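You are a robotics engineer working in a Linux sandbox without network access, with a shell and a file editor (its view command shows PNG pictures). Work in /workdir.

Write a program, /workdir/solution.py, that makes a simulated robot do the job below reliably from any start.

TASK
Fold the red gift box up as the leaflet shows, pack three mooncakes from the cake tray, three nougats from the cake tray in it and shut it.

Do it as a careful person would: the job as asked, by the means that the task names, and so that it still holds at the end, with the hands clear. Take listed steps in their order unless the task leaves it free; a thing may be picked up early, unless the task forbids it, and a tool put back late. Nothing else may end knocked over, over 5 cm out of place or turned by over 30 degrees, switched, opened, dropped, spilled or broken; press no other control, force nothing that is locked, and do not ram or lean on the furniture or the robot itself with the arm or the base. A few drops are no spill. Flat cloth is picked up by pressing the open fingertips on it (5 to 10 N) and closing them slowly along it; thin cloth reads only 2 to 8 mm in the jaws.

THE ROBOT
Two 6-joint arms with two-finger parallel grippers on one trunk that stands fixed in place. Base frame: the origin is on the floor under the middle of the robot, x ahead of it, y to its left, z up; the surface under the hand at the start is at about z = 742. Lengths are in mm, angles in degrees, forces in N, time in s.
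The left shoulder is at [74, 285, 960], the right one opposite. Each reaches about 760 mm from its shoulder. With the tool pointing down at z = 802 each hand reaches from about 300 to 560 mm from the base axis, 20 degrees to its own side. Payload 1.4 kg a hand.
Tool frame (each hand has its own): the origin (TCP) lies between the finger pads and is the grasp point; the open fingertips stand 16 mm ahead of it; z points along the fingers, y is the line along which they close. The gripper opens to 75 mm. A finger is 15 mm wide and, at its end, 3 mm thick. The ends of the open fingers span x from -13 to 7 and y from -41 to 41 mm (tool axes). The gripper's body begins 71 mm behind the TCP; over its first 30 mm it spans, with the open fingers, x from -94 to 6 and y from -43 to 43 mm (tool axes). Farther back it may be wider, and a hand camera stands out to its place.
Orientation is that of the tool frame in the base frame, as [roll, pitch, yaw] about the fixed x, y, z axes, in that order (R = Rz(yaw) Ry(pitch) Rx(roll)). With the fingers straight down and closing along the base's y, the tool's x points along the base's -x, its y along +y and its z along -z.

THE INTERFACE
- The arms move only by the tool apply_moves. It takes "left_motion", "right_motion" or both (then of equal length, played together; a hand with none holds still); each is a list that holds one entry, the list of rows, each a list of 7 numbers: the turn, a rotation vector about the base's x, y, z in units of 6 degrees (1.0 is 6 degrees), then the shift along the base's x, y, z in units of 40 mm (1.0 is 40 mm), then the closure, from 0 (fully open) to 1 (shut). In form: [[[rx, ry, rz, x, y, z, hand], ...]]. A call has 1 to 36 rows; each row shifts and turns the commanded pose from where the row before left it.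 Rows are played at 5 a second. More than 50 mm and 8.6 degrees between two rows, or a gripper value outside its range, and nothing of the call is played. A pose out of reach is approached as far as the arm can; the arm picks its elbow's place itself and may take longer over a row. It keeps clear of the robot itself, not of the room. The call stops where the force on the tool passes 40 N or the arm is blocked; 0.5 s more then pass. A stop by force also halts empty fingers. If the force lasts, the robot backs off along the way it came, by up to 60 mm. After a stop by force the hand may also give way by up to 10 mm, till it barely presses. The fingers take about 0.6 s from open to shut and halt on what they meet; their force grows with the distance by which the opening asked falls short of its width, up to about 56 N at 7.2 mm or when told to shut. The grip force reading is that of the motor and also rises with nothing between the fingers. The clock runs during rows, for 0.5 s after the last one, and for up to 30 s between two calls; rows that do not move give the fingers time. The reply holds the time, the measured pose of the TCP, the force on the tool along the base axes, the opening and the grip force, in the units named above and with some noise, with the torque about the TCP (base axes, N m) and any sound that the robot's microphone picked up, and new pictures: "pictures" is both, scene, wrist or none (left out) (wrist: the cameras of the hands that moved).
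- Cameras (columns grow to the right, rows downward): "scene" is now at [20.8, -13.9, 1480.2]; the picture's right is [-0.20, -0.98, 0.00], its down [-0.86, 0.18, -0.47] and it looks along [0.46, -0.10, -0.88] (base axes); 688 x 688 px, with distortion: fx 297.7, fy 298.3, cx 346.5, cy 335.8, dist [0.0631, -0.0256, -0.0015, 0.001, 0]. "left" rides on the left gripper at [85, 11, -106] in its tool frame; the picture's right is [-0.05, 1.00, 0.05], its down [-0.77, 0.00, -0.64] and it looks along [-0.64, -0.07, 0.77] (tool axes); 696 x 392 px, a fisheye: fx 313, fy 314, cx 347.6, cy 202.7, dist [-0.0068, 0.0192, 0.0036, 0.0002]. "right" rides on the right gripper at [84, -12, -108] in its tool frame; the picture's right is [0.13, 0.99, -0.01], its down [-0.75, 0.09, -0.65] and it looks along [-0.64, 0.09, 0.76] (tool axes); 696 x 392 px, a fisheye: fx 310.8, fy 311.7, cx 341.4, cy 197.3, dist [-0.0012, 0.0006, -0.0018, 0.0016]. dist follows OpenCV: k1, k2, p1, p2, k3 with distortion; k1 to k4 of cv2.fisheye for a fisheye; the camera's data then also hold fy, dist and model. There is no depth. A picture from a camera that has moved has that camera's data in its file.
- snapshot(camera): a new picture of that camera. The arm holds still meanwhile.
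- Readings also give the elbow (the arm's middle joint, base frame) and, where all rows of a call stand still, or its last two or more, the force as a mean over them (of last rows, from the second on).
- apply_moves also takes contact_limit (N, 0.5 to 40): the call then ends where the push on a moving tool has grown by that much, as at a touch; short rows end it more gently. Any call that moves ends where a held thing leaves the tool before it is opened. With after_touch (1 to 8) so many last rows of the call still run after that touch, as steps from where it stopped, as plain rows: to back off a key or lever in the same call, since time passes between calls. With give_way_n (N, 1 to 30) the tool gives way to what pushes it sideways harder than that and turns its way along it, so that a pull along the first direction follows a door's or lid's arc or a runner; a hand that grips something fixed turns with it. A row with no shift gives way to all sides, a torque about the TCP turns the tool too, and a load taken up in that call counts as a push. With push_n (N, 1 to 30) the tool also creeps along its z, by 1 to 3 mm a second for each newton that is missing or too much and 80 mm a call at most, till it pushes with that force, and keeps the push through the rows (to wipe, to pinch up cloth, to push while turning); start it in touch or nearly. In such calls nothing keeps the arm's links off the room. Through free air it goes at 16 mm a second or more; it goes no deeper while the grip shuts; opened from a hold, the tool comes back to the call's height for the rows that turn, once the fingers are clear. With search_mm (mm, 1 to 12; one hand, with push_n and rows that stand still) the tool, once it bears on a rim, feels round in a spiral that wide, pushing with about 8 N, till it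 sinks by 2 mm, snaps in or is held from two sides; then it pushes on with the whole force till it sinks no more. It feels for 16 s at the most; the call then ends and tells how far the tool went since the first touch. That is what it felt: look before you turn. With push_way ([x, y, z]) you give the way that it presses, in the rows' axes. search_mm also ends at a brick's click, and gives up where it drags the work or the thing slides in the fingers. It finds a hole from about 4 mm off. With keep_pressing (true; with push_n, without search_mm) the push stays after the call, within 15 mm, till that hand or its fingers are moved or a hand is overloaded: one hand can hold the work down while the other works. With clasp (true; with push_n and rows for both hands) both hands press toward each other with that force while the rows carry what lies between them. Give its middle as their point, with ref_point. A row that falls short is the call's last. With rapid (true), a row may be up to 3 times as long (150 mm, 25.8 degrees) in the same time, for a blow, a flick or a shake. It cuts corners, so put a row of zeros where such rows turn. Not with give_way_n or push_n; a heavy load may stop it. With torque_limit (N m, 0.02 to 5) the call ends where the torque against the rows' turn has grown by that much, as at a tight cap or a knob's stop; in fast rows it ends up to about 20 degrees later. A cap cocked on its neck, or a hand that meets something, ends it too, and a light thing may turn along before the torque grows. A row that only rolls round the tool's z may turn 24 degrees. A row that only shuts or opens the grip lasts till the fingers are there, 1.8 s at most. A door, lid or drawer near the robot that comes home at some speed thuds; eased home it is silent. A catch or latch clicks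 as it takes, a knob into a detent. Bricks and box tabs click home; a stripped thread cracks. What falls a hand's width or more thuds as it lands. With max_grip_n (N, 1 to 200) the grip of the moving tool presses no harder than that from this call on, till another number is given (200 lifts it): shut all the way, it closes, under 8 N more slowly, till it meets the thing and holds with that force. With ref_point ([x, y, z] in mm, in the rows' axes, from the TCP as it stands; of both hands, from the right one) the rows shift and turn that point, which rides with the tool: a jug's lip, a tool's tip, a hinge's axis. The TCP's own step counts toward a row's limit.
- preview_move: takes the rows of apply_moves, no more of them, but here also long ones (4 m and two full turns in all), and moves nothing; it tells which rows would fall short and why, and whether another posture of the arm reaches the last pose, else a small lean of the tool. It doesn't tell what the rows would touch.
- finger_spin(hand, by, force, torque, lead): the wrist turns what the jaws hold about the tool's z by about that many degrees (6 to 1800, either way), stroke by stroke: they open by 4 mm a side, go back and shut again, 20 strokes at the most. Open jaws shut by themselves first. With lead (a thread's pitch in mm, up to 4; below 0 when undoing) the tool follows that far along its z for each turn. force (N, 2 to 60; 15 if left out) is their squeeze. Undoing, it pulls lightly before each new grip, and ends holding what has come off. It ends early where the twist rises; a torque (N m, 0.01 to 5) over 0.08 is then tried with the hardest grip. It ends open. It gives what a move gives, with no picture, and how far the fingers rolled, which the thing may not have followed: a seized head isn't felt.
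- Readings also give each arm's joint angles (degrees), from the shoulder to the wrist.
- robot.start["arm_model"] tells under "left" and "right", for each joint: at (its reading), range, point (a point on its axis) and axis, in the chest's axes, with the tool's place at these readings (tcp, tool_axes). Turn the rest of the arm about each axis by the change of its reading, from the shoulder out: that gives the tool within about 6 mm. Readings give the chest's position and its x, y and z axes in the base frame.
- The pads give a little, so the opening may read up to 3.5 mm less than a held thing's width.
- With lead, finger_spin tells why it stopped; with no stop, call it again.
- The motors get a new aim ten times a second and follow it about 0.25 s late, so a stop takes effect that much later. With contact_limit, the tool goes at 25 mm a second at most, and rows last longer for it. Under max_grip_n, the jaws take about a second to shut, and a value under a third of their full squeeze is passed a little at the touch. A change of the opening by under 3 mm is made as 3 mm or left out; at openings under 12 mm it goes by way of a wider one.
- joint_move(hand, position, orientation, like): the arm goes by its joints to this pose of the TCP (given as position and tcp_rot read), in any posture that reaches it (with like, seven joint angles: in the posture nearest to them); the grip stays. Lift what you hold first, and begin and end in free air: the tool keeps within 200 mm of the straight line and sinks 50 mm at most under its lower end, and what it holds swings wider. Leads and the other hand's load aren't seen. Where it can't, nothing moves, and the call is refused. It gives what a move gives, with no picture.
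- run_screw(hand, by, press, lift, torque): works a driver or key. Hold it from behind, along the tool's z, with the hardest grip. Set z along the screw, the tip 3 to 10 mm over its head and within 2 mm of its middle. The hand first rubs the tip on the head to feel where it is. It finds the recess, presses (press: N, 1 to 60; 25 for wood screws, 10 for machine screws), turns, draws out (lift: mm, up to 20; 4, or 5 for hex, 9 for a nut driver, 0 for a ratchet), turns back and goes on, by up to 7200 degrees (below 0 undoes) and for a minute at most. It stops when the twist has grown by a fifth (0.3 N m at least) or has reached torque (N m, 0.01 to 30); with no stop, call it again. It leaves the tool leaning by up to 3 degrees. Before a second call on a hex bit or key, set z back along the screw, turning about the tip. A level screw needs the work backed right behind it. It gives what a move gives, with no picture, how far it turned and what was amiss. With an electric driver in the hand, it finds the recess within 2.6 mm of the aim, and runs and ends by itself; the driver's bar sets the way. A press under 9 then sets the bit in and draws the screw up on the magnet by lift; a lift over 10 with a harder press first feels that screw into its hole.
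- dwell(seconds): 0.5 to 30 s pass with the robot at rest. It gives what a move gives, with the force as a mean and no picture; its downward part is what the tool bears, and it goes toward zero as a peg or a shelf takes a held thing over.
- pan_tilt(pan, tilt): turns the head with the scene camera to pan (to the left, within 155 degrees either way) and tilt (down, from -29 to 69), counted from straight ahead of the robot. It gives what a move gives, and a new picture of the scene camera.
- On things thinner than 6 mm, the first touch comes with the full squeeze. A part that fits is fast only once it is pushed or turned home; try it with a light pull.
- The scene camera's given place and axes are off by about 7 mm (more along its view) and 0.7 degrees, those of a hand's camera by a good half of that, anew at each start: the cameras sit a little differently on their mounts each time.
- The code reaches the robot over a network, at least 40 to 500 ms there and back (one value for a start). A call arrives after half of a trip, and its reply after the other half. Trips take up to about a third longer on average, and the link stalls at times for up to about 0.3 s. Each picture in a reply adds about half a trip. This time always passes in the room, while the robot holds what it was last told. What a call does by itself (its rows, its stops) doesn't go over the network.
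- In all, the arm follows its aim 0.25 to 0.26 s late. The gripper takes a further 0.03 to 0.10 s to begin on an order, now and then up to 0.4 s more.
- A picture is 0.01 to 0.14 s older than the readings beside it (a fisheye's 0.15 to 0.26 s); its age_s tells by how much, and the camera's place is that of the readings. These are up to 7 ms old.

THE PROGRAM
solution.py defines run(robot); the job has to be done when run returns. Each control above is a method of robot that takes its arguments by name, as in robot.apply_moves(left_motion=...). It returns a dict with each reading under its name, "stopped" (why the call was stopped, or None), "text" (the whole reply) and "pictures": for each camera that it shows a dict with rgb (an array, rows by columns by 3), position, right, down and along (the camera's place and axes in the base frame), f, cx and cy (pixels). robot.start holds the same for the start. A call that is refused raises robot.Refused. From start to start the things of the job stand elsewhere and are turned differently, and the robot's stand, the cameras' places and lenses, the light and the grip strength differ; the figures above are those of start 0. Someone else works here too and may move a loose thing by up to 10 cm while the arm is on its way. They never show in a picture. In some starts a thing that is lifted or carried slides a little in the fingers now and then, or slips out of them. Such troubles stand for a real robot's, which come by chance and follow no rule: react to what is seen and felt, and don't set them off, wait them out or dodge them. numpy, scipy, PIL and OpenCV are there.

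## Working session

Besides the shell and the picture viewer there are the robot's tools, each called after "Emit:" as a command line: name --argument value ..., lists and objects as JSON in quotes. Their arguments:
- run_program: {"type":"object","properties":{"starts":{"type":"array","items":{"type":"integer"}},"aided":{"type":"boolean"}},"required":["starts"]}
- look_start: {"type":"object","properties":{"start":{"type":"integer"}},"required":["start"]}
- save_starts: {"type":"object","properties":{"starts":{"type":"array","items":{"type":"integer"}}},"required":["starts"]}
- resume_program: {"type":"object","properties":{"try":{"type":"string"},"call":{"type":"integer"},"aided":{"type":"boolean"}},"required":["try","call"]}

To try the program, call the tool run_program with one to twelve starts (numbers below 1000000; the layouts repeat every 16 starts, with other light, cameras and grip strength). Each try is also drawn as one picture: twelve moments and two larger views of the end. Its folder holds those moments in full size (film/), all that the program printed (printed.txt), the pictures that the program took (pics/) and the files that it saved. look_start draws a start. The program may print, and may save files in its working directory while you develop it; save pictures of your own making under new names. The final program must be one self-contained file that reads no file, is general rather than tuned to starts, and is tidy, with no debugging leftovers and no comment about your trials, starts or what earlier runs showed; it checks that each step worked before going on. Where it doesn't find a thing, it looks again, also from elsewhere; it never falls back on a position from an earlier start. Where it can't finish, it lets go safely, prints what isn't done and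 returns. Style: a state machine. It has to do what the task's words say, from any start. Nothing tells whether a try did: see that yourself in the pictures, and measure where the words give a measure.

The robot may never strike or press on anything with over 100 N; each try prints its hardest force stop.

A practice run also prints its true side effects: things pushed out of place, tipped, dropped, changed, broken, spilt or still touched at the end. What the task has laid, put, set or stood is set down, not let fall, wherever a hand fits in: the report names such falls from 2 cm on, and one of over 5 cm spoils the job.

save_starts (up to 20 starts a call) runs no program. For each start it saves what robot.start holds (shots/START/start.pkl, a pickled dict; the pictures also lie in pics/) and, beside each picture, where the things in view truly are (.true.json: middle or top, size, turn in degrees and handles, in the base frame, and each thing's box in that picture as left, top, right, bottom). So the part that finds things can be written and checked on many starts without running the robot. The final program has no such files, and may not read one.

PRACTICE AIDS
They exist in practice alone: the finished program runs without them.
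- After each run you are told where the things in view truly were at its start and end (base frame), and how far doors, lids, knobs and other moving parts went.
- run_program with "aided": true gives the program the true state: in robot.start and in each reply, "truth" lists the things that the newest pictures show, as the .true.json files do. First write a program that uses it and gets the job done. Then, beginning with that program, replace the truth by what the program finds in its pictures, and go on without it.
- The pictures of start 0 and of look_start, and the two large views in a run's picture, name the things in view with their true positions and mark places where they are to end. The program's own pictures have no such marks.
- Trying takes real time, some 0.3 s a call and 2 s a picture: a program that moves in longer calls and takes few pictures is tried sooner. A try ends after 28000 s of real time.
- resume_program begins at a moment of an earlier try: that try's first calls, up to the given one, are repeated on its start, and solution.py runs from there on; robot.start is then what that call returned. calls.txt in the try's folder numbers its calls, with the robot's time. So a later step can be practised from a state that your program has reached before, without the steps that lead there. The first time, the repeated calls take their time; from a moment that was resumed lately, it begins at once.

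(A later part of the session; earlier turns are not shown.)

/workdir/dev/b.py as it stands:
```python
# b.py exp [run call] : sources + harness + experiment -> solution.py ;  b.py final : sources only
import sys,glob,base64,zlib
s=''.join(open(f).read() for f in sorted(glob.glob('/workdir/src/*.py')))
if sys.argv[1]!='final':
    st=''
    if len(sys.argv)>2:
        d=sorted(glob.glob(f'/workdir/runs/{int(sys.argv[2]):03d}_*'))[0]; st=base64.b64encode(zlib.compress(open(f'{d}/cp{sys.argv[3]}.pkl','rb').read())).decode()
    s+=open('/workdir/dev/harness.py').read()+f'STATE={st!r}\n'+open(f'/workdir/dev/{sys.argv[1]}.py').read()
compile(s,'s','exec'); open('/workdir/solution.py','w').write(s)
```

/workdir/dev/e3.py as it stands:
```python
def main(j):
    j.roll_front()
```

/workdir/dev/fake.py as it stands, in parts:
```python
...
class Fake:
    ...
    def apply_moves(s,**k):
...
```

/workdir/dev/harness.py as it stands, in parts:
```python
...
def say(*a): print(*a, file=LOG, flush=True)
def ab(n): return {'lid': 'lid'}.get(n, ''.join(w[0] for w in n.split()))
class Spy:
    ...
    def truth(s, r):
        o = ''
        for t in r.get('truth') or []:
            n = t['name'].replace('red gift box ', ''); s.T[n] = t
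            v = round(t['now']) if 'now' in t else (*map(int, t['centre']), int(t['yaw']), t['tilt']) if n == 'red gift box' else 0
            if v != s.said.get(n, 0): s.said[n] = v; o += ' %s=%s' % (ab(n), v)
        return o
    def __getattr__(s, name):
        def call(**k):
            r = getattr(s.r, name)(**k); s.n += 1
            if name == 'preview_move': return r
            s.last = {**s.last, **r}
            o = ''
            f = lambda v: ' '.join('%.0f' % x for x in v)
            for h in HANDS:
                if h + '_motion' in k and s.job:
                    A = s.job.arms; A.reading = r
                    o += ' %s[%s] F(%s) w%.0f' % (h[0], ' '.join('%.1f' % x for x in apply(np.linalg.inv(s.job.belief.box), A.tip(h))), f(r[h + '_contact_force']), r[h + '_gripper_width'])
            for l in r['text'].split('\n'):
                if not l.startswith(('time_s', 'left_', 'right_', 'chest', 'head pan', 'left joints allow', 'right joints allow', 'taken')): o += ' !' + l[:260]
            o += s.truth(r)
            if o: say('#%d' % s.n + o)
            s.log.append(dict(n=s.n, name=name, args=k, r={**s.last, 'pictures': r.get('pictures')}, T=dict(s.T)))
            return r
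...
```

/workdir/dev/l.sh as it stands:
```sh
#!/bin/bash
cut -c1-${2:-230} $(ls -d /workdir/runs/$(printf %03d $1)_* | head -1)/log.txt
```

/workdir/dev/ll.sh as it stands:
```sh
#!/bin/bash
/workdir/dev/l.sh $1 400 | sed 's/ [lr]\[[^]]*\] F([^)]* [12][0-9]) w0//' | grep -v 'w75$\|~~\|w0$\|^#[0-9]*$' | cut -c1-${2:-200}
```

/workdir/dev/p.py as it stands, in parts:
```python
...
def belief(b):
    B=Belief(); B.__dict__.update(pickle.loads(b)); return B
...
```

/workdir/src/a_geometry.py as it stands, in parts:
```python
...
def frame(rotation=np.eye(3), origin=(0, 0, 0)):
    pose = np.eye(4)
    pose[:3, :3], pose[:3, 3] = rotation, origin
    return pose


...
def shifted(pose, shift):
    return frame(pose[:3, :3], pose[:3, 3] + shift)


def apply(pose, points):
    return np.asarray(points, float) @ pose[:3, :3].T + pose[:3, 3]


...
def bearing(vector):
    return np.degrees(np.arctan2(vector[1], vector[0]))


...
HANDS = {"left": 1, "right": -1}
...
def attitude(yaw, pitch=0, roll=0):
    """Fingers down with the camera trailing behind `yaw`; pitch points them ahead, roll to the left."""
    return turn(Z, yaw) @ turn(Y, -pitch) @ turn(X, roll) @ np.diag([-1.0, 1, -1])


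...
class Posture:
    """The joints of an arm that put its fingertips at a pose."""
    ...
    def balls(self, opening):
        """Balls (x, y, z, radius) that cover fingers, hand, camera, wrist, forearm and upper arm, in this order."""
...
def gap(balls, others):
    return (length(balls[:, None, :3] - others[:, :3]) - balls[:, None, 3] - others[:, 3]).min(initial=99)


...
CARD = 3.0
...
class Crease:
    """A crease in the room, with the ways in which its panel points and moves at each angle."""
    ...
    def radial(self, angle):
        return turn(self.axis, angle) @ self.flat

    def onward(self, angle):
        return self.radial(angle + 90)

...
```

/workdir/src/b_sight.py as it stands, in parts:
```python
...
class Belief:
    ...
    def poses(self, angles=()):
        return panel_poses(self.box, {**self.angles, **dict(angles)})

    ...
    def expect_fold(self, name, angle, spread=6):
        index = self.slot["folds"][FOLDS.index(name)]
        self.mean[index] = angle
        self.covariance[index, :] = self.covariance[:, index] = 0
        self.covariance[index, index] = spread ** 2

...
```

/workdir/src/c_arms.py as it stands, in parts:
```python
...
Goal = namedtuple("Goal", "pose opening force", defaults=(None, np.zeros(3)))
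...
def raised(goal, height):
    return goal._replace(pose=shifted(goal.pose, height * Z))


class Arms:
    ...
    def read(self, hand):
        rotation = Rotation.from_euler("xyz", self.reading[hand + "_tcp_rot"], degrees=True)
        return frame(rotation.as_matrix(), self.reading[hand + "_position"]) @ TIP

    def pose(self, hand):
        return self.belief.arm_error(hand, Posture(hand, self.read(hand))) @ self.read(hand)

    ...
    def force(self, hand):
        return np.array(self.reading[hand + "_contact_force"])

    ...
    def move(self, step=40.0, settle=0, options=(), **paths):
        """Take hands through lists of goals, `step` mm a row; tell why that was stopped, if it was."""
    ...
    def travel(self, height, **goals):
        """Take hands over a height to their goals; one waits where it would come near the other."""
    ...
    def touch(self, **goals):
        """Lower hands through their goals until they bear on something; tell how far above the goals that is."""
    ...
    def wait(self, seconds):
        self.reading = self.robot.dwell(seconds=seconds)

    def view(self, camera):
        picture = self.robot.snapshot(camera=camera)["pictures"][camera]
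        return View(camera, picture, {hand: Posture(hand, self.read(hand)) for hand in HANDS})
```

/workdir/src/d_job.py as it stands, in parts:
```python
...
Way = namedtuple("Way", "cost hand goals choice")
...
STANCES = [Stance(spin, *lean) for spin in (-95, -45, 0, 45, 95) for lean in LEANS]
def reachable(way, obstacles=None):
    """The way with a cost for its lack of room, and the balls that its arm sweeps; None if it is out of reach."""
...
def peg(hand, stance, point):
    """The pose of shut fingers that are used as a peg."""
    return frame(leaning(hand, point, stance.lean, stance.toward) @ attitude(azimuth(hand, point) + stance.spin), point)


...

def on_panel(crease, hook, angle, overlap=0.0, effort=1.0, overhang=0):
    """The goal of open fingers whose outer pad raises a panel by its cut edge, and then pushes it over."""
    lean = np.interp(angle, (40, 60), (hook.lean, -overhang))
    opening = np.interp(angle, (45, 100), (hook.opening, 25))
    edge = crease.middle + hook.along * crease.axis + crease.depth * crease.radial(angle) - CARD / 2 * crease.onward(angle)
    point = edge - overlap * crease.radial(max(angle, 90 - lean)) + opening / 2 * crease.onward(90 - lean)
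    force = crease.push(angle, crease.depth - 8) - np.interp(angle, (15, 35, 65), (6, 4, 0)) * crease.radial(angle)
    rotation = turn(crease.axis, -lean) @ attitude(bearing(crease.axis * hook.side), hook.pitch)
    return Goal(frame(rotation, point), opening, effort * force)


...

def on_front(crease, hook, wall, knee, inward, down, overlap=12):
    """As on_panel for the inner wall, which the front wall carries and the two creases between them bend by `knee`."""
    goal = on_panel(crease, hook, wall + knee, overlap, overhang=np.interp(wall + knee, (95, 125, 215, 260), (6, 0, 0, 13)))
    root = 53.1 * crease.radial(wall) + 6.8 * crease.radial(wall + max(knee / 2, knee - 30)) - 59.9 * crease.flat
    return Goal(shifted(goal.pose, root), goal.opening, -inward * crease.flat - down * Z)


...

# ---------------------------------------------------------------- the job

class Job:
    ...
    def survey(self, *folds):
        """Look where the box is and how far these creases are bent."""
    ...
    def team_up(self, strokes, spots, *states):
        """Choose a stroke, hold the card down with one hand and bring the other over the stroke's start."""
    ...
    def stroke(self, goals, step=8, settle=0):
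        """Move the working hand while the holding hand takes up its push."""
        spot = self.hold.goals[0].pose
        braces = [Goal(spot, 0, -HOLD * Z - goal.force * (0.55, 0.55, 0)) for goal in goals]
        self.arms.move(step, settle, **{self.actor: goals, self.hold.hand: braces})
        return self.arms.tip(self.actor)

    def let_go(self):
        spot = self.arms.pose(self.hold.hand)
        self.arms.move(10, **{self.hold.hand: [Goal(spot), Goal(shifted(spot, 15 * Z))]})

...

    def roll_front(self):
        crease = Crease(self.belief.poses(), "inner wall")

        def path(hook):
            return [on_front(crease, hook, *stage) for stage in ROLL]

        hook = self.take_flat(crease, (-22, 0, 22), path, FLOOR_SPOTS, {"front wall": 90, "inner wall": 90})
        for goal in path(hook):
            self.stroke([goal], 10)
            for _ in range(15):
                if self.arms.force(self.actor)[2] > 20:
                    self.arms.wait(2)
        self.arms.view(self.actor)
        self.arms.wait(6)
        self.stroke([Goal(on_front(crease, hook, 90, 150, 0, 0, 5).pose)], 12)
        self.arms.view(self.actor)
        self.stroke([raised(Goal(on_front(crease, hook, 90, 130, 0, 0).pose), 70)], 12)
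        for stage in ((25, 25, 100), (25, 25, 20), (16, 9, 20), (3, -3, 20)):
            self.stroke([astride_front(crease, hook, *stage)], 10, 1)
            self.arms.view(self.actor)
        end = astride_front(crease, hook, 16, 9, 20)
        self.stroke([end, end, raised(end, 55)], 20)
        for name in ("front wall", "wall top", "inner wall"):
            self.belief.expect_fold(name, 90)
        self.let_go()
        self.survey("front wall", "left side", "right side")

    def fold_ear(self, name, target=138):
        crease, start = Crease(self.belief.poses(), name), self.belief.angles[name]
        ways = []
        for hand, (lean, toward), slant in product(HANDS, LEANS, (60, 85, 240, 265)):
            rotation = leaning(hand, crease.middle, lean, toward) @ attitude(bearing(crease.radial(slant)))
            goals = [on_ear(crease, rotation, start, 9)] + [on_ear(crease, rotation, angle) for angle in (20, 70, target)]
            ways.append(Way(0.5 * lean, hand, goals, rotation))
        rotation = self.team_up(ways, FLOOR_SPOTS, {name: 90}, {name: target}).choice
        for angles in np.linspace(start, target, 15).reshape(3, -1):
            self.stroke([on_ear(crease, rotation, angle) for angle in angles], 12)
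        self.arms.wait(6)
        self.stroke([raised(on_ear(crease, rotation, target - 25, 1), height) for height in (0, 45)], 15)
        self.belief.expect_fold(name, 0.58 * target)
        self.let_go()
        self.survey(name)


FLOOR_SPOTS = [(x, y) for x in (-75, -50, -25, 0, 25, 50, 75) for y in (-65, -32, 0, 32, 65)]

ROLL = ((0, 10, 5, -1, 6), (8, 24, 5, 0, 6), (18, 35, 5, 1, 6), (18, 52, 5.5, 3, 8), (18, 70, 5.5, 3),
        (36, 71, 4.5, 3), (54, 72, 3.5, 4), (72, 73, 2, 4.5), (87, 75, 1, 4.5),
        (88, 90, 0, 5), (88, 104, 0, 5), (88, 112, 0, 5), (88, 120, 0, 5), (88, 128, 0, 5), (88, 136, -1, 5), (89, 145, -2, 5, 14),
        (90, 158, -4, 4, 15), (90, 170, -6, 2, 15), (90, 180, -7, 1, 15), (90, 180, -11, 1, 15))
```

```bash
cd /workdir && python - <<'E'
s=open('src/d_job.py').read()
a=s.index('def on_front'); b=s.index('# ---------------------------------------------------------------- the job')
s=s[:a]+'''def on_roll(crease, along, rotation, wall, knee, opening, inward=0.0, down=0.0):
    """The goal of fingers that roll the front up: the inner one pushes the inner wall over, the outer one backs the wall."""
    angle = wall + knee
    root = crease.middle + along * crease.axis + 53.1 * crease.radial(wall) + 6.8 * crease.radial(wall + knee / 2)
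    point = root + 49.6 * crease.radial(angle) - 14 * crease.radial(max(angle, 90)) - CARD / 2 * crease.onward(angle)
    point += (np.interp(angle, (90, 170, 200), (5, 3, 0)) + opening / 2) * crease.flat
    return Goal(frame(rotation, point), opening, -inward * crease.flat - down * Z)


'''+s[b:]
a=s.index('    def roll_front'); b=s.index('    def fold_ear')
s=s[:a]+'''    def roll_front(self):
        crease, angles = Crease(self.belief.poses(), "front wall"), self.belief.angles
        rest = angles["front wall"], angles["wall top"] + angles["inner wall"]
        stages = [(*rest, 62)] + [(wall, knee + (rest[1] - 48) * (wall < 88) * 0.8, *more) for wall, knee, *more in ROLL]
        ways = []
        for hand, along, side, pitch in product(HANDS, (-25, 0, 25), (1, -1), (-10, 0, 12)):
            rotation = attitude(bearing(side * crease.axis), pitch)
            goals = [on_roll(crease, along, rotation, *stage) for stage in stages[::3]]
            goals[0] = goals[0]._replace(pose=shifted(goals[0].pose, 10 * crease.flat))
            ways.append(Way(0.2 * abs(along) + abs(pitch), hand, goals, (along, rotation)))
        way = self.team_up(ways, FLOOR_SPOTS, {"front wall": 90, "inner wall": 90})
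        self.stroke(way.goals[:1])
        for stage in stages:
            self.stroke([on_roll(crease, *way.choice, *stage)], 10)
            for _ in range(15):
                if self.arms.force(self.actor)[2] > 20:
                    self.arms.wait(2)
        self.arms.wait(3)
        self.arms.view(self.actor)
        end = on_roll(crease, *way.choice, 90, 180, 10)._replace(opening=30)
        self.stroke([end, end], 20)
        self.arms.view(self.actor)
        self.stroke([raised(end, 55)], 20)
        for name in ("front wall", "wall top", "inner wall"):
            self.belief.expect_fold(name, 90)
        self.let_go()
        self.survey("front wall", "left side", "right side")

'''+s[b:]
s=s[:s.index('ROLL = (')]+'''ROLL = ((8, 55, 62, 3, 0.5), (20, 62, 62, 3.3, 0.5), (35, 66, 62, 3, 0.7), (52, 69, 62, 2.7, 1.7), (70, 72, 62, 2, 2.6), (86, 76, 62, 1, 3.2),
        (90, 90, 62, 0, 5), (90, 104, 60, 0, 5), (90, 112, 56, 0, 5), (90, 120, 48, 0, 5), (90, 128, 40, 0, 5), (90, 136, 35, 0, 5), (90, 146, 30, 0, 4),
        (90, 158, 23, 0, 2), (90, 170, 16, 0, 1), (90, 180, 9), (90, 180, 5), (90, 180, 0))
'''
s=s.replace("def on_panel(crease, hook, angle, overlap=0.0, effort=1.0, overhang=0):","def on_panel(crease, hook, angle, overlap=0.0, effort=1.0):").replace("np.interp(angle, (40, 60), (hook.lean, -overhang))","np.interp(angle, (40, 70), (hook.lean, 0))")
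open('src/d_job.py','w').write(s)
open('dev/e3.py','w').write('''def main(j):
    for n,a in (('front wall',1),('wall top',32),('inner wall',16)): j.belief.expect_fold(n,a)
    j.roll_front()
''')
E
python dev/b.py e3 52 192 && python dev/fake.py
```

```text
cpu 4.020315647125244
   plan right [0] 0 hold (0, 65) (45, 20, -60) 8
   scan front wall 90.0
   scan left side 71.32764148577641
   scan right side 73.64790104911965
== end @226 t=0
```

Emit:
resume_program --try "052_start0" --call 192 --aided true

```text
start 0: the program ran to its end; ended at 786 s after 149 calls; force stops 1, the hardest at 57 N; side effects: none; picture: runs/065_start0/film.png
truly, at the start (base frame, mm): red gift box middle [425.0, 126.0, 744.0], turned -20.0 degrees; mooncake middle [471.0, -344.0, 756.0], turned 10.0 degrees; red gift box inside top [425.0, 128.0, 745.0], turned -20.0 degrees; mooncake middle [358.0, -272.0, 756.0], turned 133.0 degrees; mooncake middle [450.0, -170.0, 756.0], turned 145.0 degrees; nougat middle [388.0, -363.0, 756.0], turned 123.0 degrees; nougat middle [361.0, -186.0, 756.0], turned -17.0 degrees; nougat middle [459.0, -262.0, 756.0], turned 31.0 degrees; red gift box left front ear middle [265.0, 66.0, 744.0], turned to -0.0 degrees (shut 90.0, open 0.0); cake tray middle [414.0, -260.0, 749.0], turned -167.0 degrees; red gift box wall top middle [375.0, -8.0, 744.0], turned to -0.0 degrees (shut 90.0, open 0.0); red gift box inner wall middle [364.0, -35.0, 744.0], turned to -0.0 degrees (shut 90.0, open 0.0); red gift box front wall middle [385.0, 20.0, 744.0], turned to -0.0 degrees (shut 90.0, open 0.0); red gift box left side middle [305.0, 171.0, 744.0], turned to 0.0 degrees (shut 90.0, open 0.0); red gift box right front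 ear middle [505.0, -24.0, 744.0], turned to 0.0 degrees (shut 90.0, open 0.0); red gift box left back ear middle [344.0, 276.0, 744.0], turned to 0.0 degrees (shut 90.0, open 0.0)
truly, at the end (base frame, mm): red gift box middle [394.0, 114.0, 744.0], turned -8.0 degrees; mooncake middle [471.0, -344.0, 756.0], turned 10.0 degrees; red gift box inside top [395.0, 115.0, 745.0], turned -8.0 degrees; mooncake middle [358.0, -272.0, 756.0], turned 133.0 degrees; mooncake middle [450.0, -170.0, 756.0], turned 145.0 degrees; nougat middle [388.0, -363.0, 756.0], turned 123.0 degrees; nougat middle [361.0, -186.0, 756.0], turned -17.0 degrees; nougat middle [459.0, -262.0, 756.0], turned 31.0 degrees; red gift box left lid wing middle [308.0, 352.0, 744.0], turned to 0.0 degrees (shut 90.0, open 0.0); cake tray middle [414.0, -260.0, 749.0], turned -167.0 degrees; red gift box lid flap middle [437.0, 436.0, 744.0], turned to 0.0 degrees (shut 90.0, open 0.0); red gift box lid middle [424.0, 333.0, 744.0], turned to 0.0 degrees (shut 90.0, open 0.0); red gift box wall top middle [379.0, -3.0, 789.0], turned to 52.5 degrees (shut 90.0, open 0.0); red gift box inner wall middle [381.0, 14.0, 813.0], turned to 22.1 degrees (shut 90.0, open 0.0); red gift box left back ear middle [329.0, 209.0, 775.0], turned to 85.3 degrees (shut 90.0, open 0.0); red gift box left front ear middle [306.0, 37.0, 775.0], turned to 80.8 degrees (shut 90.0, open 0.0)
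truly, parts that move: red gift box left front ear turns from 90 (shut) to 0 (open) degrees: -0 at the start, -0 to 130.8 on the way, 80.8 at the end; red gift box wall top turns from 90 (shut) to 0 (open) degrees: -0 at the start, -0 to 89.9 on the way, 52.5 at the end; red gift box inner wall turns from 90 (shut) to 0 (open) degrees: -0 at the start, -0 to 41.1 on the way, 22.1 at the end; red gift box front wall turns from 90 (shut) to 0 (open) degrees: -0 at the start, -0 to 93.8 on the way, 52.8 at the end; red gift box left side turns from 90 (shut) to 0 (open) degrees: 0 at the start, 0 to 71.9 on the way, 71.9 at the end; red gift box right front ear turns from 90 (shut) to 0 (open) degrees: 0 at the start, 0 to 128.4 on the way, 86.3 at the end; red gift box left back ear turns from 90 (shut) to 0 (open) degrees: 0 at the start, 0 to 85.3 on the way, 85.3 at the end; red gift box left lid wing turns from 90 (shut) to 0 (open) degrees: 0 at the start, 0 to 0 on the way, 0 at the end
```

```bash
cd /workdir && dev/ll.sh 65
```

```text
   plan right [0] 0 hold (0, 65) (45, 20, -60) 8
#193 l[-4.2 65.8 15.2] F(-1 0 1) w0 r[-0.4 -227.2 42.6] F(-1 0 -0) w62 rbe=96 fw=1 ls=72 rs=73
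#197 r[-0.3 -227.1 27.4] F(-1 -1 1) w62
#198 r[0.2 -217.6 27.0] F(-3 -3 1) w62 wt=33
#199 r[0.9 -198.0 40.9] F(1 -2 -0) w62 iw=22 wt=46 fw=4
#200 r[1.6 -176.7 58.4] F(-1 -1 -2) w62 iw=24 wt=52 fw=15 rfe=86
#201 r[2.2 -158.3 72.4] F(-4 -5 -1) w62 iw=25 wt=54 fw=27
#202 r[2.6 -135.0 79.8] F(-3 -4 1) w62 iw=26 wt=56 fw=42
#203 r[2.6 -108.3 79.2] F(-5 -6 0) w62 iw=27 wt=57 fw=60
#204 r[2.7 -87.9 71.8] F(-4 -7 3) w62 wt=58 fw=75 rfe=96 lfe=98
#205 r[3.5 -76.9 62.4] F(-5 -4 6) w62 iw=28 wt=57 fw=87 rfe=115 lfe=118
#206 r[3.9 -68.7 54.6] F(1 -0 11) w59 iw=29 fw=94 rfe=128 lfe=130
#207 r[3.5 -66.9 53.0] F(2 1 14) w56 iw=31 wt=56 lfe=131
#208 r[2.6 -63.1 51.1] F(1 0 18) w48 iw=33 fw=93
#209 r[2.2 -63.9 49.8] F(0 -3 24) w42 iw=34 lfe=130
#213 wt=57
#214 fw=92
#221 lfe=129
#225 r[0.5 -67.2 47.6] F(-0 -5 27) w39 iw=37 wt=55
#227 iw=38
#228 rgb=(395, 113, 744, -7, 0) wt=56
#234 lfe=128
#235 rfe=127
#240 wt=57
#241 r[-0.6 -71.0 43.9] F(4 -2 29) w34 wt=56 iw=39
#243 iw=40
#245 rfe=126 lfe=127
#250 wt=57
#253 lfe=126
#257 r[-1.5 -74.2 42.6] F(5 -2 31) w28 wt=56 iw=41
#259 wt=57
#260 rfe=125
#263 wt=58
#265 fw=91 lfe=125
#270 rfe=124
#272 lfe=124
#273 r[-2.4 -76.8 41.5] F(3 -5 33) w22
#274 wt=59
#277 wt=60
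#279 rfe=123
#280 lfe=123
#281 wt=61
#284 rfe=122 lfe=122
#288 wt=63 iw=39
#289 r[-2.6 -79.2 41.7] F(5 -3 34) w17 rfe=121 lfe=121
#291 rfe=120 lfe=120
#292 wt=64
#293 iw=40 rfe=119 lfe=119
#294 rfe=118 lfe=118
#296 rfe=117 lfe=117
#297 wt=65
#298 rfe=116 lfe=116
#300 wt=66 iw=39 rfe=115 lfe=115
#301 rfe=114 lfe=114
#304 rfe=113 lfe=113
#305 r[-2.9 -80.0 41.6] F(-0 -8 33) w15 iw=40
#306 wt=67 rfe=112 lfe=112
#307 rgb=(395, 114, 744, -7, 0)
#308 wt=68 rfe=111 lfe=111
#309 rfe=110 lfe=110
#310 wt=69 rfe=109 lfe=109
#311 rfe=108 lfe=108
#312 wt=70
#313 wt=71 rfe=107 lfe=107
#314 rfe=106 lfe=106
#315 wt=72 rfe=105 lfe=105
#316 wt=75 iw=36
#317 rfe=104 lfe=104
#318 wt=76
#320 rgb=(395, 114, 744, -8, 0)
#321 r[-3.2 -81.7 41.4] F(0 -7 34) w10 wt=77 rfe=103 lfe=103
#322 wt=78 rfe=102 lfe=102
#323 wt=79
#324 wt=80 rfe=101 lfe=101
#325 wt=81 iw=34
#326 wt=83 iw=32 rfe=100 lfe=100
#327 wt=84 iw=30
#328 wt=86 iw=28 rfe=99 lfe=99
#329 wt=88 iw=26
#330 wt=90 iw=23 rfe=98 lfe=98
#331 !stops so far: 1, the hardest at 57 N !stopped (right hand): the force on the tool passed its limit at 57 N (the readings are from after the stop); the commanded pose is now the measured one wt=8
#332 !stops so far: 1, the hardest at 57 N
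#334 l[-3.0 66.2 3.7] F(-1 1 4) w0 r[-1.0 -82.6 52.7] F(4 2 16) w30 !stops so far: 1, the hardest at 57 N iw=24 wt=82 fw=73 rfe=88 lfe=88
#336 l[-3.1 66.2 3.7] F(-1 0 4) w0 r[-4.2 -88.5 96.4] F(0 -0 -3) w30 !stops so far: 1, the hardest at 57 N iw=22 wt=52 fw=53 rfe=86 lfe=81
#337 l[-7.2 42.7 36.7] F(0 -0 -1) w0 !stops so far: 1, the hardest at 57 N rgb=(394, 114, 744, -8, 0)
#338 l[-169.6 284.3 185.6] F(2 0 2) w75 r[-86.4 -321.6 192.7] F(2 1 0) w75 !stops so far: 1, the hardest at 57 N
   scan front wall 56.0
   scan left side 80.0
   scan right side 84.0
   fit s0.92 l0.92 r0.81 [393.1 103.9 743.   -8.3] fw=56 wt=90(52) iw=90(22) ls=79(72) lfe=83 lbe=83 rs=80(73) rfe=84 rbe=96
== end @341 t=786
```

```bash
cd /workdir && cat > dev/e3.py <<'E'
def main(j):
    global ROLL
    ROLL=((72,45+13,62,3,1),(82,56+13,62,3,2),(90,66+0,62,2.5,3),(91,80,62,1,4))+ROLL[6:]
    for n,a in (('front wall',60),('wall top',12),('inner wall',20)): j.belief.expect_fold(n,a)
    j.survey()
    j.roll_front()
E
sed -i 's/for _ in range(15):\n                if self.arms.force/XX/' src/d_job.py
python - <<'E'
s=open('/workdir/dev/harness.py').read()
s=s.replace("'taken')","'taken', 'stops so far')").replace("            o += s.truth(r)\n","            o += s.truth(r) if name != 'dwell' or s.n % 4 == 0 or k['seconds'] > 2 else ''\n")
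open('/workdir/dev/harness.py','w').write(s)
E
python dev/b.py e3 55 238 && python dev/fake.py
```

```text
cpu 2.7156918048858643
   plan right [0] 0 hold (0, 65) (45, 20, -60) 7
   scan front wall 90.0
   scan left side 76.22072371420259
   scan right side 79.08415720081031
== end @274 t=0
```

Emit:
resume_program --try "055_start0" --call 238 --aided true

```text
start 0: the program ran to its end; ended at 505 s after 25 calls; force stops 0; side effects: gift is still touched; gift front is still touched; gift inner is still touched; picture: runs/066_start0/film.png
truly, at the start (base frame, mm): red gift box middle [425.0, 126.0, 744.0], turned -20.0 degrees; mooncake middle [471.0, -344.0, 756.0], turned 10.0 degrees; red gift box inside top [425.0, 128.0, 745.0], turned -20.0 degrees; mooncake middle [358.0, -272.0, 756.0], turned 133.0 degrees; mooncake middle [450.0, -170.0, 756.0], turned 145.0 degrees; nougat middle [388.0, -363.0, 756.0], turned 123.0 degrees; nougat middle [361.0, -186.0, 756.0], turned -17.0 degrees; nougat middle [459.0, -262.0, 756.0], turned 31.0 degrees; red gift box left front ear middle [265.0, 66.0, 744.0], turned to -0.0 degrees (shut 90.0, open 0.0); cake tray middle [414.0, -260.0, 749.0], turned -167.0 degrees; red gift box wall top middle [375.0, -8.0, 744.0], turned to -0.0 degrees (shut 90.0, open 0.0); red gift box inner wall middle [364.0, -35.0, 744.0], turned to -0.0 degrees (shut 90.0, open 0.0); red gift box front wall middle [385.0, 20.0, 744.0], turned to -0.0 degrees (shut 90.0, open 0.0); red gift box left side middle [305.0, 171.0, 744.0], turned to 0.0 degrees (shut 90.0, open 0.0); red gift box right front ear middle [505.0, -24.0, 744.0], turned to 0.0 degrees (shut 90.0, open 0.0); red gift box left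 back ear middle [344.0, 276.0, 744.0], turned to 0.0 degrees (shut 90.0, open 0.0)
truly, at the end (base frame, mm): red gift box middle [397.0, 126.0, 744.0], turned -7.0 degrees; mooncake middle [471.0, -344.0, 756.0], turned 10.0 degrees; red gift box inside top [397.0, 128.0, 745.0], turned -7.0 degrees; mooncake middle [358.0, -272.0, 756.0], turned 133.0 degrees; mooncake middle [450.0, -170.0, 756.0], turned 145.0 degrees; nougat middle [388.0, -363.0, 756.0], turned 123.0 degrees; nougat middle [361.0, -186.0, 756.0], turned -17.0 degrees; nougat middle [459.0, -262.0, 756.0], turned 31.0 degrees; red gift box inner wall middle [388.0, 48.0, 775.0], turned to 122.5 degrees (shut 90.0, open 0.0); red gift box wall top middle [387.0, 43.0, 799.0], turned to 52.2 degrees (shut 90.0, open 0.0); red gift box front wall middle [387.0, 40.0, 770.0], turned to 90.5 degrees (shut 90.0, open 0.0); red gift box back wall middle [410.0, 239.0, 744.0], turned to 0.0 degrees (shut 90.0, open 0.0); red gift box right front ear middle [460.0, 35.0, 772.0], turned to 89.9 degrees (shut 90.0, open 0.0); red gift box left back ear middle [334.0, 220.0, 772.0], turned to 85.3 degrees (shut 90.0, open 0.0); red gift box right back ear middle [479.0, 197.0, 772.0], turned to 96.4 degrees (shut 90.0, open 0.0); red gift box left front ear middle [314.0, 52.0, 772.0], turned to 89.9 degrees (shut 90.0, open 0.0)
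truly, parts that move: red gift box left front ear turns from 90 (shut) to 0 (open) degrees: -0 at the start, -0 to 132.4 on the way, 89.9 at the end; red gift box wall top turns from 90 (shut) to 0 (open) degrees: -0 at the start, -0 to 52.2 on the way, 52.2 at the end; red gift box inner wall turns from 90 (shut) to 0 (open) degrees: -0 at the start, -0 to 122.7 on the way, 122.5 at the end; red gift box front wall turns from 90 (shut) to 0 (open) degrees: -0 at the start, -0 to 93.8 on the way, 90.5 at the end; red gift box left side turns from 90 (shut) to 0 (open) degrees: 0 at the start, 0 to 76.6 on the way, 76.6 at the end; red gift box right front ear turns from 90 (shut) to 0 (open) degrees: 0 at the start, 0 to 128.9 on the way, 89.9 at the end; red gift box left back ear turns from 90 (shut) to 0 (open) degrees: 0 at the start, 0 to 85.4 on the way, 85.3 at the end; red gift box left lid wing turns from 90 (shut) to 0 (open) degrees: 0 at the start, 0 to 0 on the way, 0 at the end
```

```bash
cd /workdir && dev/ll.sh 66
```

```text
   fit s1.00 l1.00 r1.00 [394.9 115.5 743.1  -7.6] fw=54 wt=12 iw=20 ls=76 lfe=83 lbe=83 rs=79 rfe=84 rbe=96
   plan right [0] 0 hold (0, 65) (45, 20, -60) 7
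#243 l[-1.0 67.0 13.5] F(0 -0 1) w0 r[-1.2 -171.8 100.0] F(-2 -2 0) w63 rbe=96 fw=52 ls=77 rs=79
#247 r[-0.2 -172.5 85.2] F(0 -0 1) w63
#248 r[0.2 -163.4 84.6] F(-5 -4 0) w63 iw=22 wt=13 rfe=86
#249 r[5.5 -112.1 90.5] F(4 4 1) w63 iw=25 wt=17 fw=79 rfe=87 lfe=86
#250 r[5.2 -90.4 84.1] F(-6 -6 0) w63 iw=28 wt=19 fw=90 rfe=92 lfe=94
#251 r[5.4 -82.5 75.5] F(-1 -6 4) w63 iw=44 wt=18 fw=92 rfe=97 lfe=95
#252 r[5.3 -80.3 68.6] F(2 -3 7) w63 wt=19 iw=55 fw=91 rfe=96
#253 r[5.7 -80.1 60.4] F(3 0 8) w63 iw=68 rfe=94 lfe=94
#254 r[5.4 -77.9 55.2] F(2 -3 11) w60 wt=23 iw=71 lfe=95
#255 r[5.1 -76.8 51.2] F(2 -2 12) w56 wt=21 iw=79 lfe=94
#256 r[5.3 -73.8 45.7] F(0 -4 13) w48 wt=23 iw=86 rfe=93 lfe=93
#257 r[5.0 -71.2 41.9] F(2 -3 13) w40 wt=25 iw=91
#258 r[4.9 -70.4 37.5] F(-1 -3 14) w35 wt=27 iw=96 rfe=92 lfe=92
#259 r[4.7 -72.3 35.1] F(4 0 17) w32 wt=28 iw=102 fw=90 rfe=90 lfe=90
#260 r[4.0 -74.9 34.1] F(3 -2 20) w26 wt=27 iw=109
#262 r[2.7 -79.1 26.2] F(1 -2 10) w17 iw=119 wt=42
#263 l[-2.2 64.8 4.6] F(-1 0 2) w0 r[3.1 -81.9 25.1] F(-6 -6 1) w11 !stopped in row 1 (right hand): the held thing left the tool; the commanded pose is now the measured one iw=123 wt=52
<run_path>.Trouble: stopped in row 1 (right hand): the held thing left the tool; the commanded pose is now the measured one
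run:1034 main:1047 roll_front:942 stroke:886 move:614
== end @263 t=504
```

```bash
cd /workdir && cat > dev/e4.py <<'E'
def main(j):
    R=SPY.r
    def show(r):
        T={t['name'].replace('red gift box ',''):t.get('now') for t in r.get('truth') or []}
        say('  z%.1f w%.1f g%.0f'%(r['right_position'][2],r['right_gripper_width'],r['right_grasp_force']), np.array(r['right_contact_force']), ' '.join('%s=%.1f'%(ab(n),T[n]) for n in ('front wall','wall top','inner wall','left side','right side') if n in T), [l[:150] for l in r['text'].split('\n') if not l.startswith(('time_s', 'left', 'right', 'chest', 'head pan','taken'))])
    def go(dz,w,n=2,**k): show(R.apply_moves(right_motion=[[[0,0,0,0,0,dz/40/n,1-w/75]]*n],**k))
    go(0,7); go(0,4); go(0,0); go(0,5)
    for i in range(7): go(-3,5)
    go(0,20); go(0,30,pictures='both')
E
python dev/b.py e4 66 263
```

```text
(no output)
```

Emit:
resume_program --try "066_start0" --call 263 --aided true

```text
start 0: the program ran to its end; ended at 519 s after 13 calls; force stops 0; side effects: gift is still touched; gift inner is still touched; picture: runs/067_start0/film.png
truly, at the start (base frame, mm): red gift box middle [425.0, 126.0, 744.0], turned -20.0 degrees; mooncake middle [471.0, -344.0, 756.0], turned 10.0 degrees; red gift box inside top [425.0, 128.0, 745.0], turned -20.0 degrees; mooncake middle [358.0, -272.0, 756.0], turned 133.0 degrees; mooncake middle [450.0, -170.0, 756.0], turned 145.0 degrees; nougat middle [388.0, -363.0, 756.0], turned 123.0 degrees; nougat middle [361.0, -186.0, 756.0], turned -17.0 degrees; nougat middle [459.0, -262.0, 756.0], turned 31.0 degrees; red gift box left front ear middle [265.0, 66.0, 744.0], turned to -0.0 degrees (shut 90.0, open 0.0); cake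 tray middle [414.0, -260.0, 749.0], turned -167.0 degrees; red gift box wall top middle [375.0, -8.0, 744.0], turned to -0.0 degrees (shut 90.0, open 0.0); red gift box inner wall middle [364.0, -35.0, 744.0], turned to -0.0 degrees (shut 90.0, open 0.0); red gift box front wall middle [385.0, 20.0, 744.0], turned to -0.0 degrees (shut 90.0, open 0.0); red gift box left side middle [305.0, 171.0, 744.0], turned to 0.0 degrees (shut 90.0, open 0.0); red gift box right front ear middle [505.0, -24.0, 744.0], turned to 0.0 degrees (shut 90.0, open 0.0); red gift box left back ear middle [344.0, 276.0, 744.0], turned to 0.0 degrees (shut 90.0, open 0.0)
truly, at the end (base frame, mm): red gift box middle [397.0, 126.0, 744.0], turned -7.0 degrees; mooncake middle [471.0, -344.0, 756.0], turned 10.0 degrees; red gift box inside top [397.0, 128.0, 745.0], turned -7.0 degrees; mooncake middle [450.0, -170.0, 756.0], turned 145.0 degrees; nougat middle [388.0, -363.0, 756.0], turned 123.0 degrees; nougat middle [361.0, -186.0, 756.0], turned -17.0 degrees; nougat middle [459.0, -262.0, 756.0], turned 31.0 degrees; red gift box front wall middle [386.0, 40.0, 770.0], turned to 89.1 degrees (shut 90.0, open 0.0); red gift box inner wall middle [388.0, 54.0, 777.0], turned to 110.9 degrees (shut 90.0, open 0.0); red gift box wall top middle [387.0, 42.0, 799.0], turned to 48.6 degrees (shut 90.0, open 0.0); red gift box back wall middle [410.0, 238.0, 744.0], turned to 0.0 degrees (shut 90.0, open 0.0); red gift box right front ear middle [460.0, 34.0, 772.0], turned to 89.5 degrees (shut 90.0, open 0.0); red gift box left back ear middle [334.0, 220.0, 772.0], turned to 85.3 degrees (shut 90.0, open 0.0); red gift box right back ear middle [479.0, 197.0, 772.0], turned to 96.3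 degrees (shut 90.0, open 0.0); red gift box left front ear middle [314.0, 52.0, 772.0], turned to 89.5 degrees (shut 90.0, open 0.0); red gift box left side middle [295.0, 138.0, 770.0], turned to 87.5 degrees (shut 90.0, open 0.0)
truly, parts that move: red gift box left front ear turns from 90 (shut) to 0 (open) degrees: -0 at the start, -0 to 95 on the way, 89.5 at the end; red gift box wall top turns from 90 (shut) to 0 (open) degrees: -0 at the start, -0 to 58.9 on the way, 48.6 at the end; red gift box inner wall turns from 90 (shut) to 0 (open) degrees: -0 at the start, -0 to 122.7 on the way, 110.9 at the end; red gift box front wall turns from 90 (shut) to 0 (open) degrees: -0 at the start, -0 to 91.5 on the way, 89.1 at the end; red gift box left side turns from 90 (shut) to 0 (open) degrees: 0 at the start, 0 to 87.5 on the way, 87.5 at the end; red gift box right front ear turns from 90 (shut) to 0 (open) degrees: 0 at the start, 0 to 96.6 on the way, 89.5 at the end; red gift box left back ear turns from 90 (shut) to 0 (open) degrees: 0 at the start, 0 to 85.3 on the way, 85.3 at the end; red gift box left lid wing turns from 90 (shut) to 0 (open) degrees: 0 at the start, 0 to 0 on the way, 0 at the end
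```

```bash
cd /workdir && dev/ll.sh 67
```

```text
  z787.7 w8.8 g20 [3.2 3.3 0.8] fw=90.5 wt=56.2 iw=122.2 []
  z787.7 w8.2 g38 [4.3 3.5 1.5] fw=90.5 wt=57.5 iw=121.9 []
  z787.7 w8.2 g38 [4.2 3.1 2.7] fw=90.5 wt=57.6 iw=121.8 []
  z787.7 w8.2 g38 [4.2 3.7 1. ] fw=90.5 wt=57.7 iw=121.7 []
  z787.2 w8.2 g38 [5.1 3.7 5.2] fw=90.5 wt=57.8 iw=121.5 []
  z786.7 w8.3 g38 [5.7 3.8 7.9] fw=90.5 wt=58.0 iw=121.3 []
  z785.3 w8.3 g38 [-2.2 -2.9 13.5] fw=90.5 wt=58.3 iw=121.1 []
  z785.1 w8.3 g39 [ 3.3  3.2 15.8] fw=90.5 wt=58.4 iw=121.0 []
  z784.5 w8.3 g38 [ 2.9  0.7 19.2] fw=90.5 wt=58.5 iw=120.9 []
  z783.8 w8.3 g38 [ 1.4 -1.5 22. ] fw=90.5 wt=58.8 iw=120.7 []
  z782.0 w8.3 g39 [ 1.1 -1.5 26.2] fw=90.5 wt=58.9 iw=120.6 []
  z766.9 w20.5 g1 [-3.1 -1.4  1.8] fw=89.6 wt=51.5 iw=114.6 []
  z765.8 w30.6 g0 [3.6 3.5 0.3] fw=89.2 wt=48.6 iw=110.9 ls=87.5 []
== end @263 t=504
```

```bash
cd /workdir && cat > dev/e4.py <<'E'
def main(j):
    A=j.arms; j.belief.expect_fold('front wall',90); j.belief.expect_fold('wall top',55); j.belief.expect_fold('inner wall',122)
    rb=Posture('right',A.pose('right')).balls(11)
    best=[]
    for x in (-90,-75,-60):
        for st in STANCES:
            g=Goal(peg('left',st,apply(j.belief.box,(x,-82,58))),0,-20*Z)
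            o=reachable(Way(0.3*st.lean,'left',[g],(x,st)))
            if o: best.append((min(gap(rb,o[1]),30)-o[0].cost,gap(rb,o[1]),o[0]))
    _,room,w=max(best,key=lambda b:b[0]); say(room,w.choice)
    g=w.goals[0]
    A.move(right=[Goal(A.pose('right'),9.5)])
    A.travel(j.table+80,left=Goal(shifted(g.pose,15*Z),0))
    h=A.touch(left=g)['left']
    for k,f in enumerate((8,12,16,20,24,28)):
        A.move(5,1,left=[raised(g,h-k*.8)._replace(force=-f*Z)])
    A.wait(3); A.view('left')
    A.move(10,left=[Goal(g.pose),Goal(shifted(g.pose,25*Z))])
    p=A.pose('right'); A.move(20,right=[Goal(p,30),Goal(p,30),Goal(shifted(p,60*Z),30)]); A.view('right')
E
python dev/b.py e4 66 263 && python dev/fake.py
```

```text
cpu 0.14766645431518555
-0.34984922549453756 (-90, Stance(spin=-45, lean=30, toward=80))
== end @278 t=0
```

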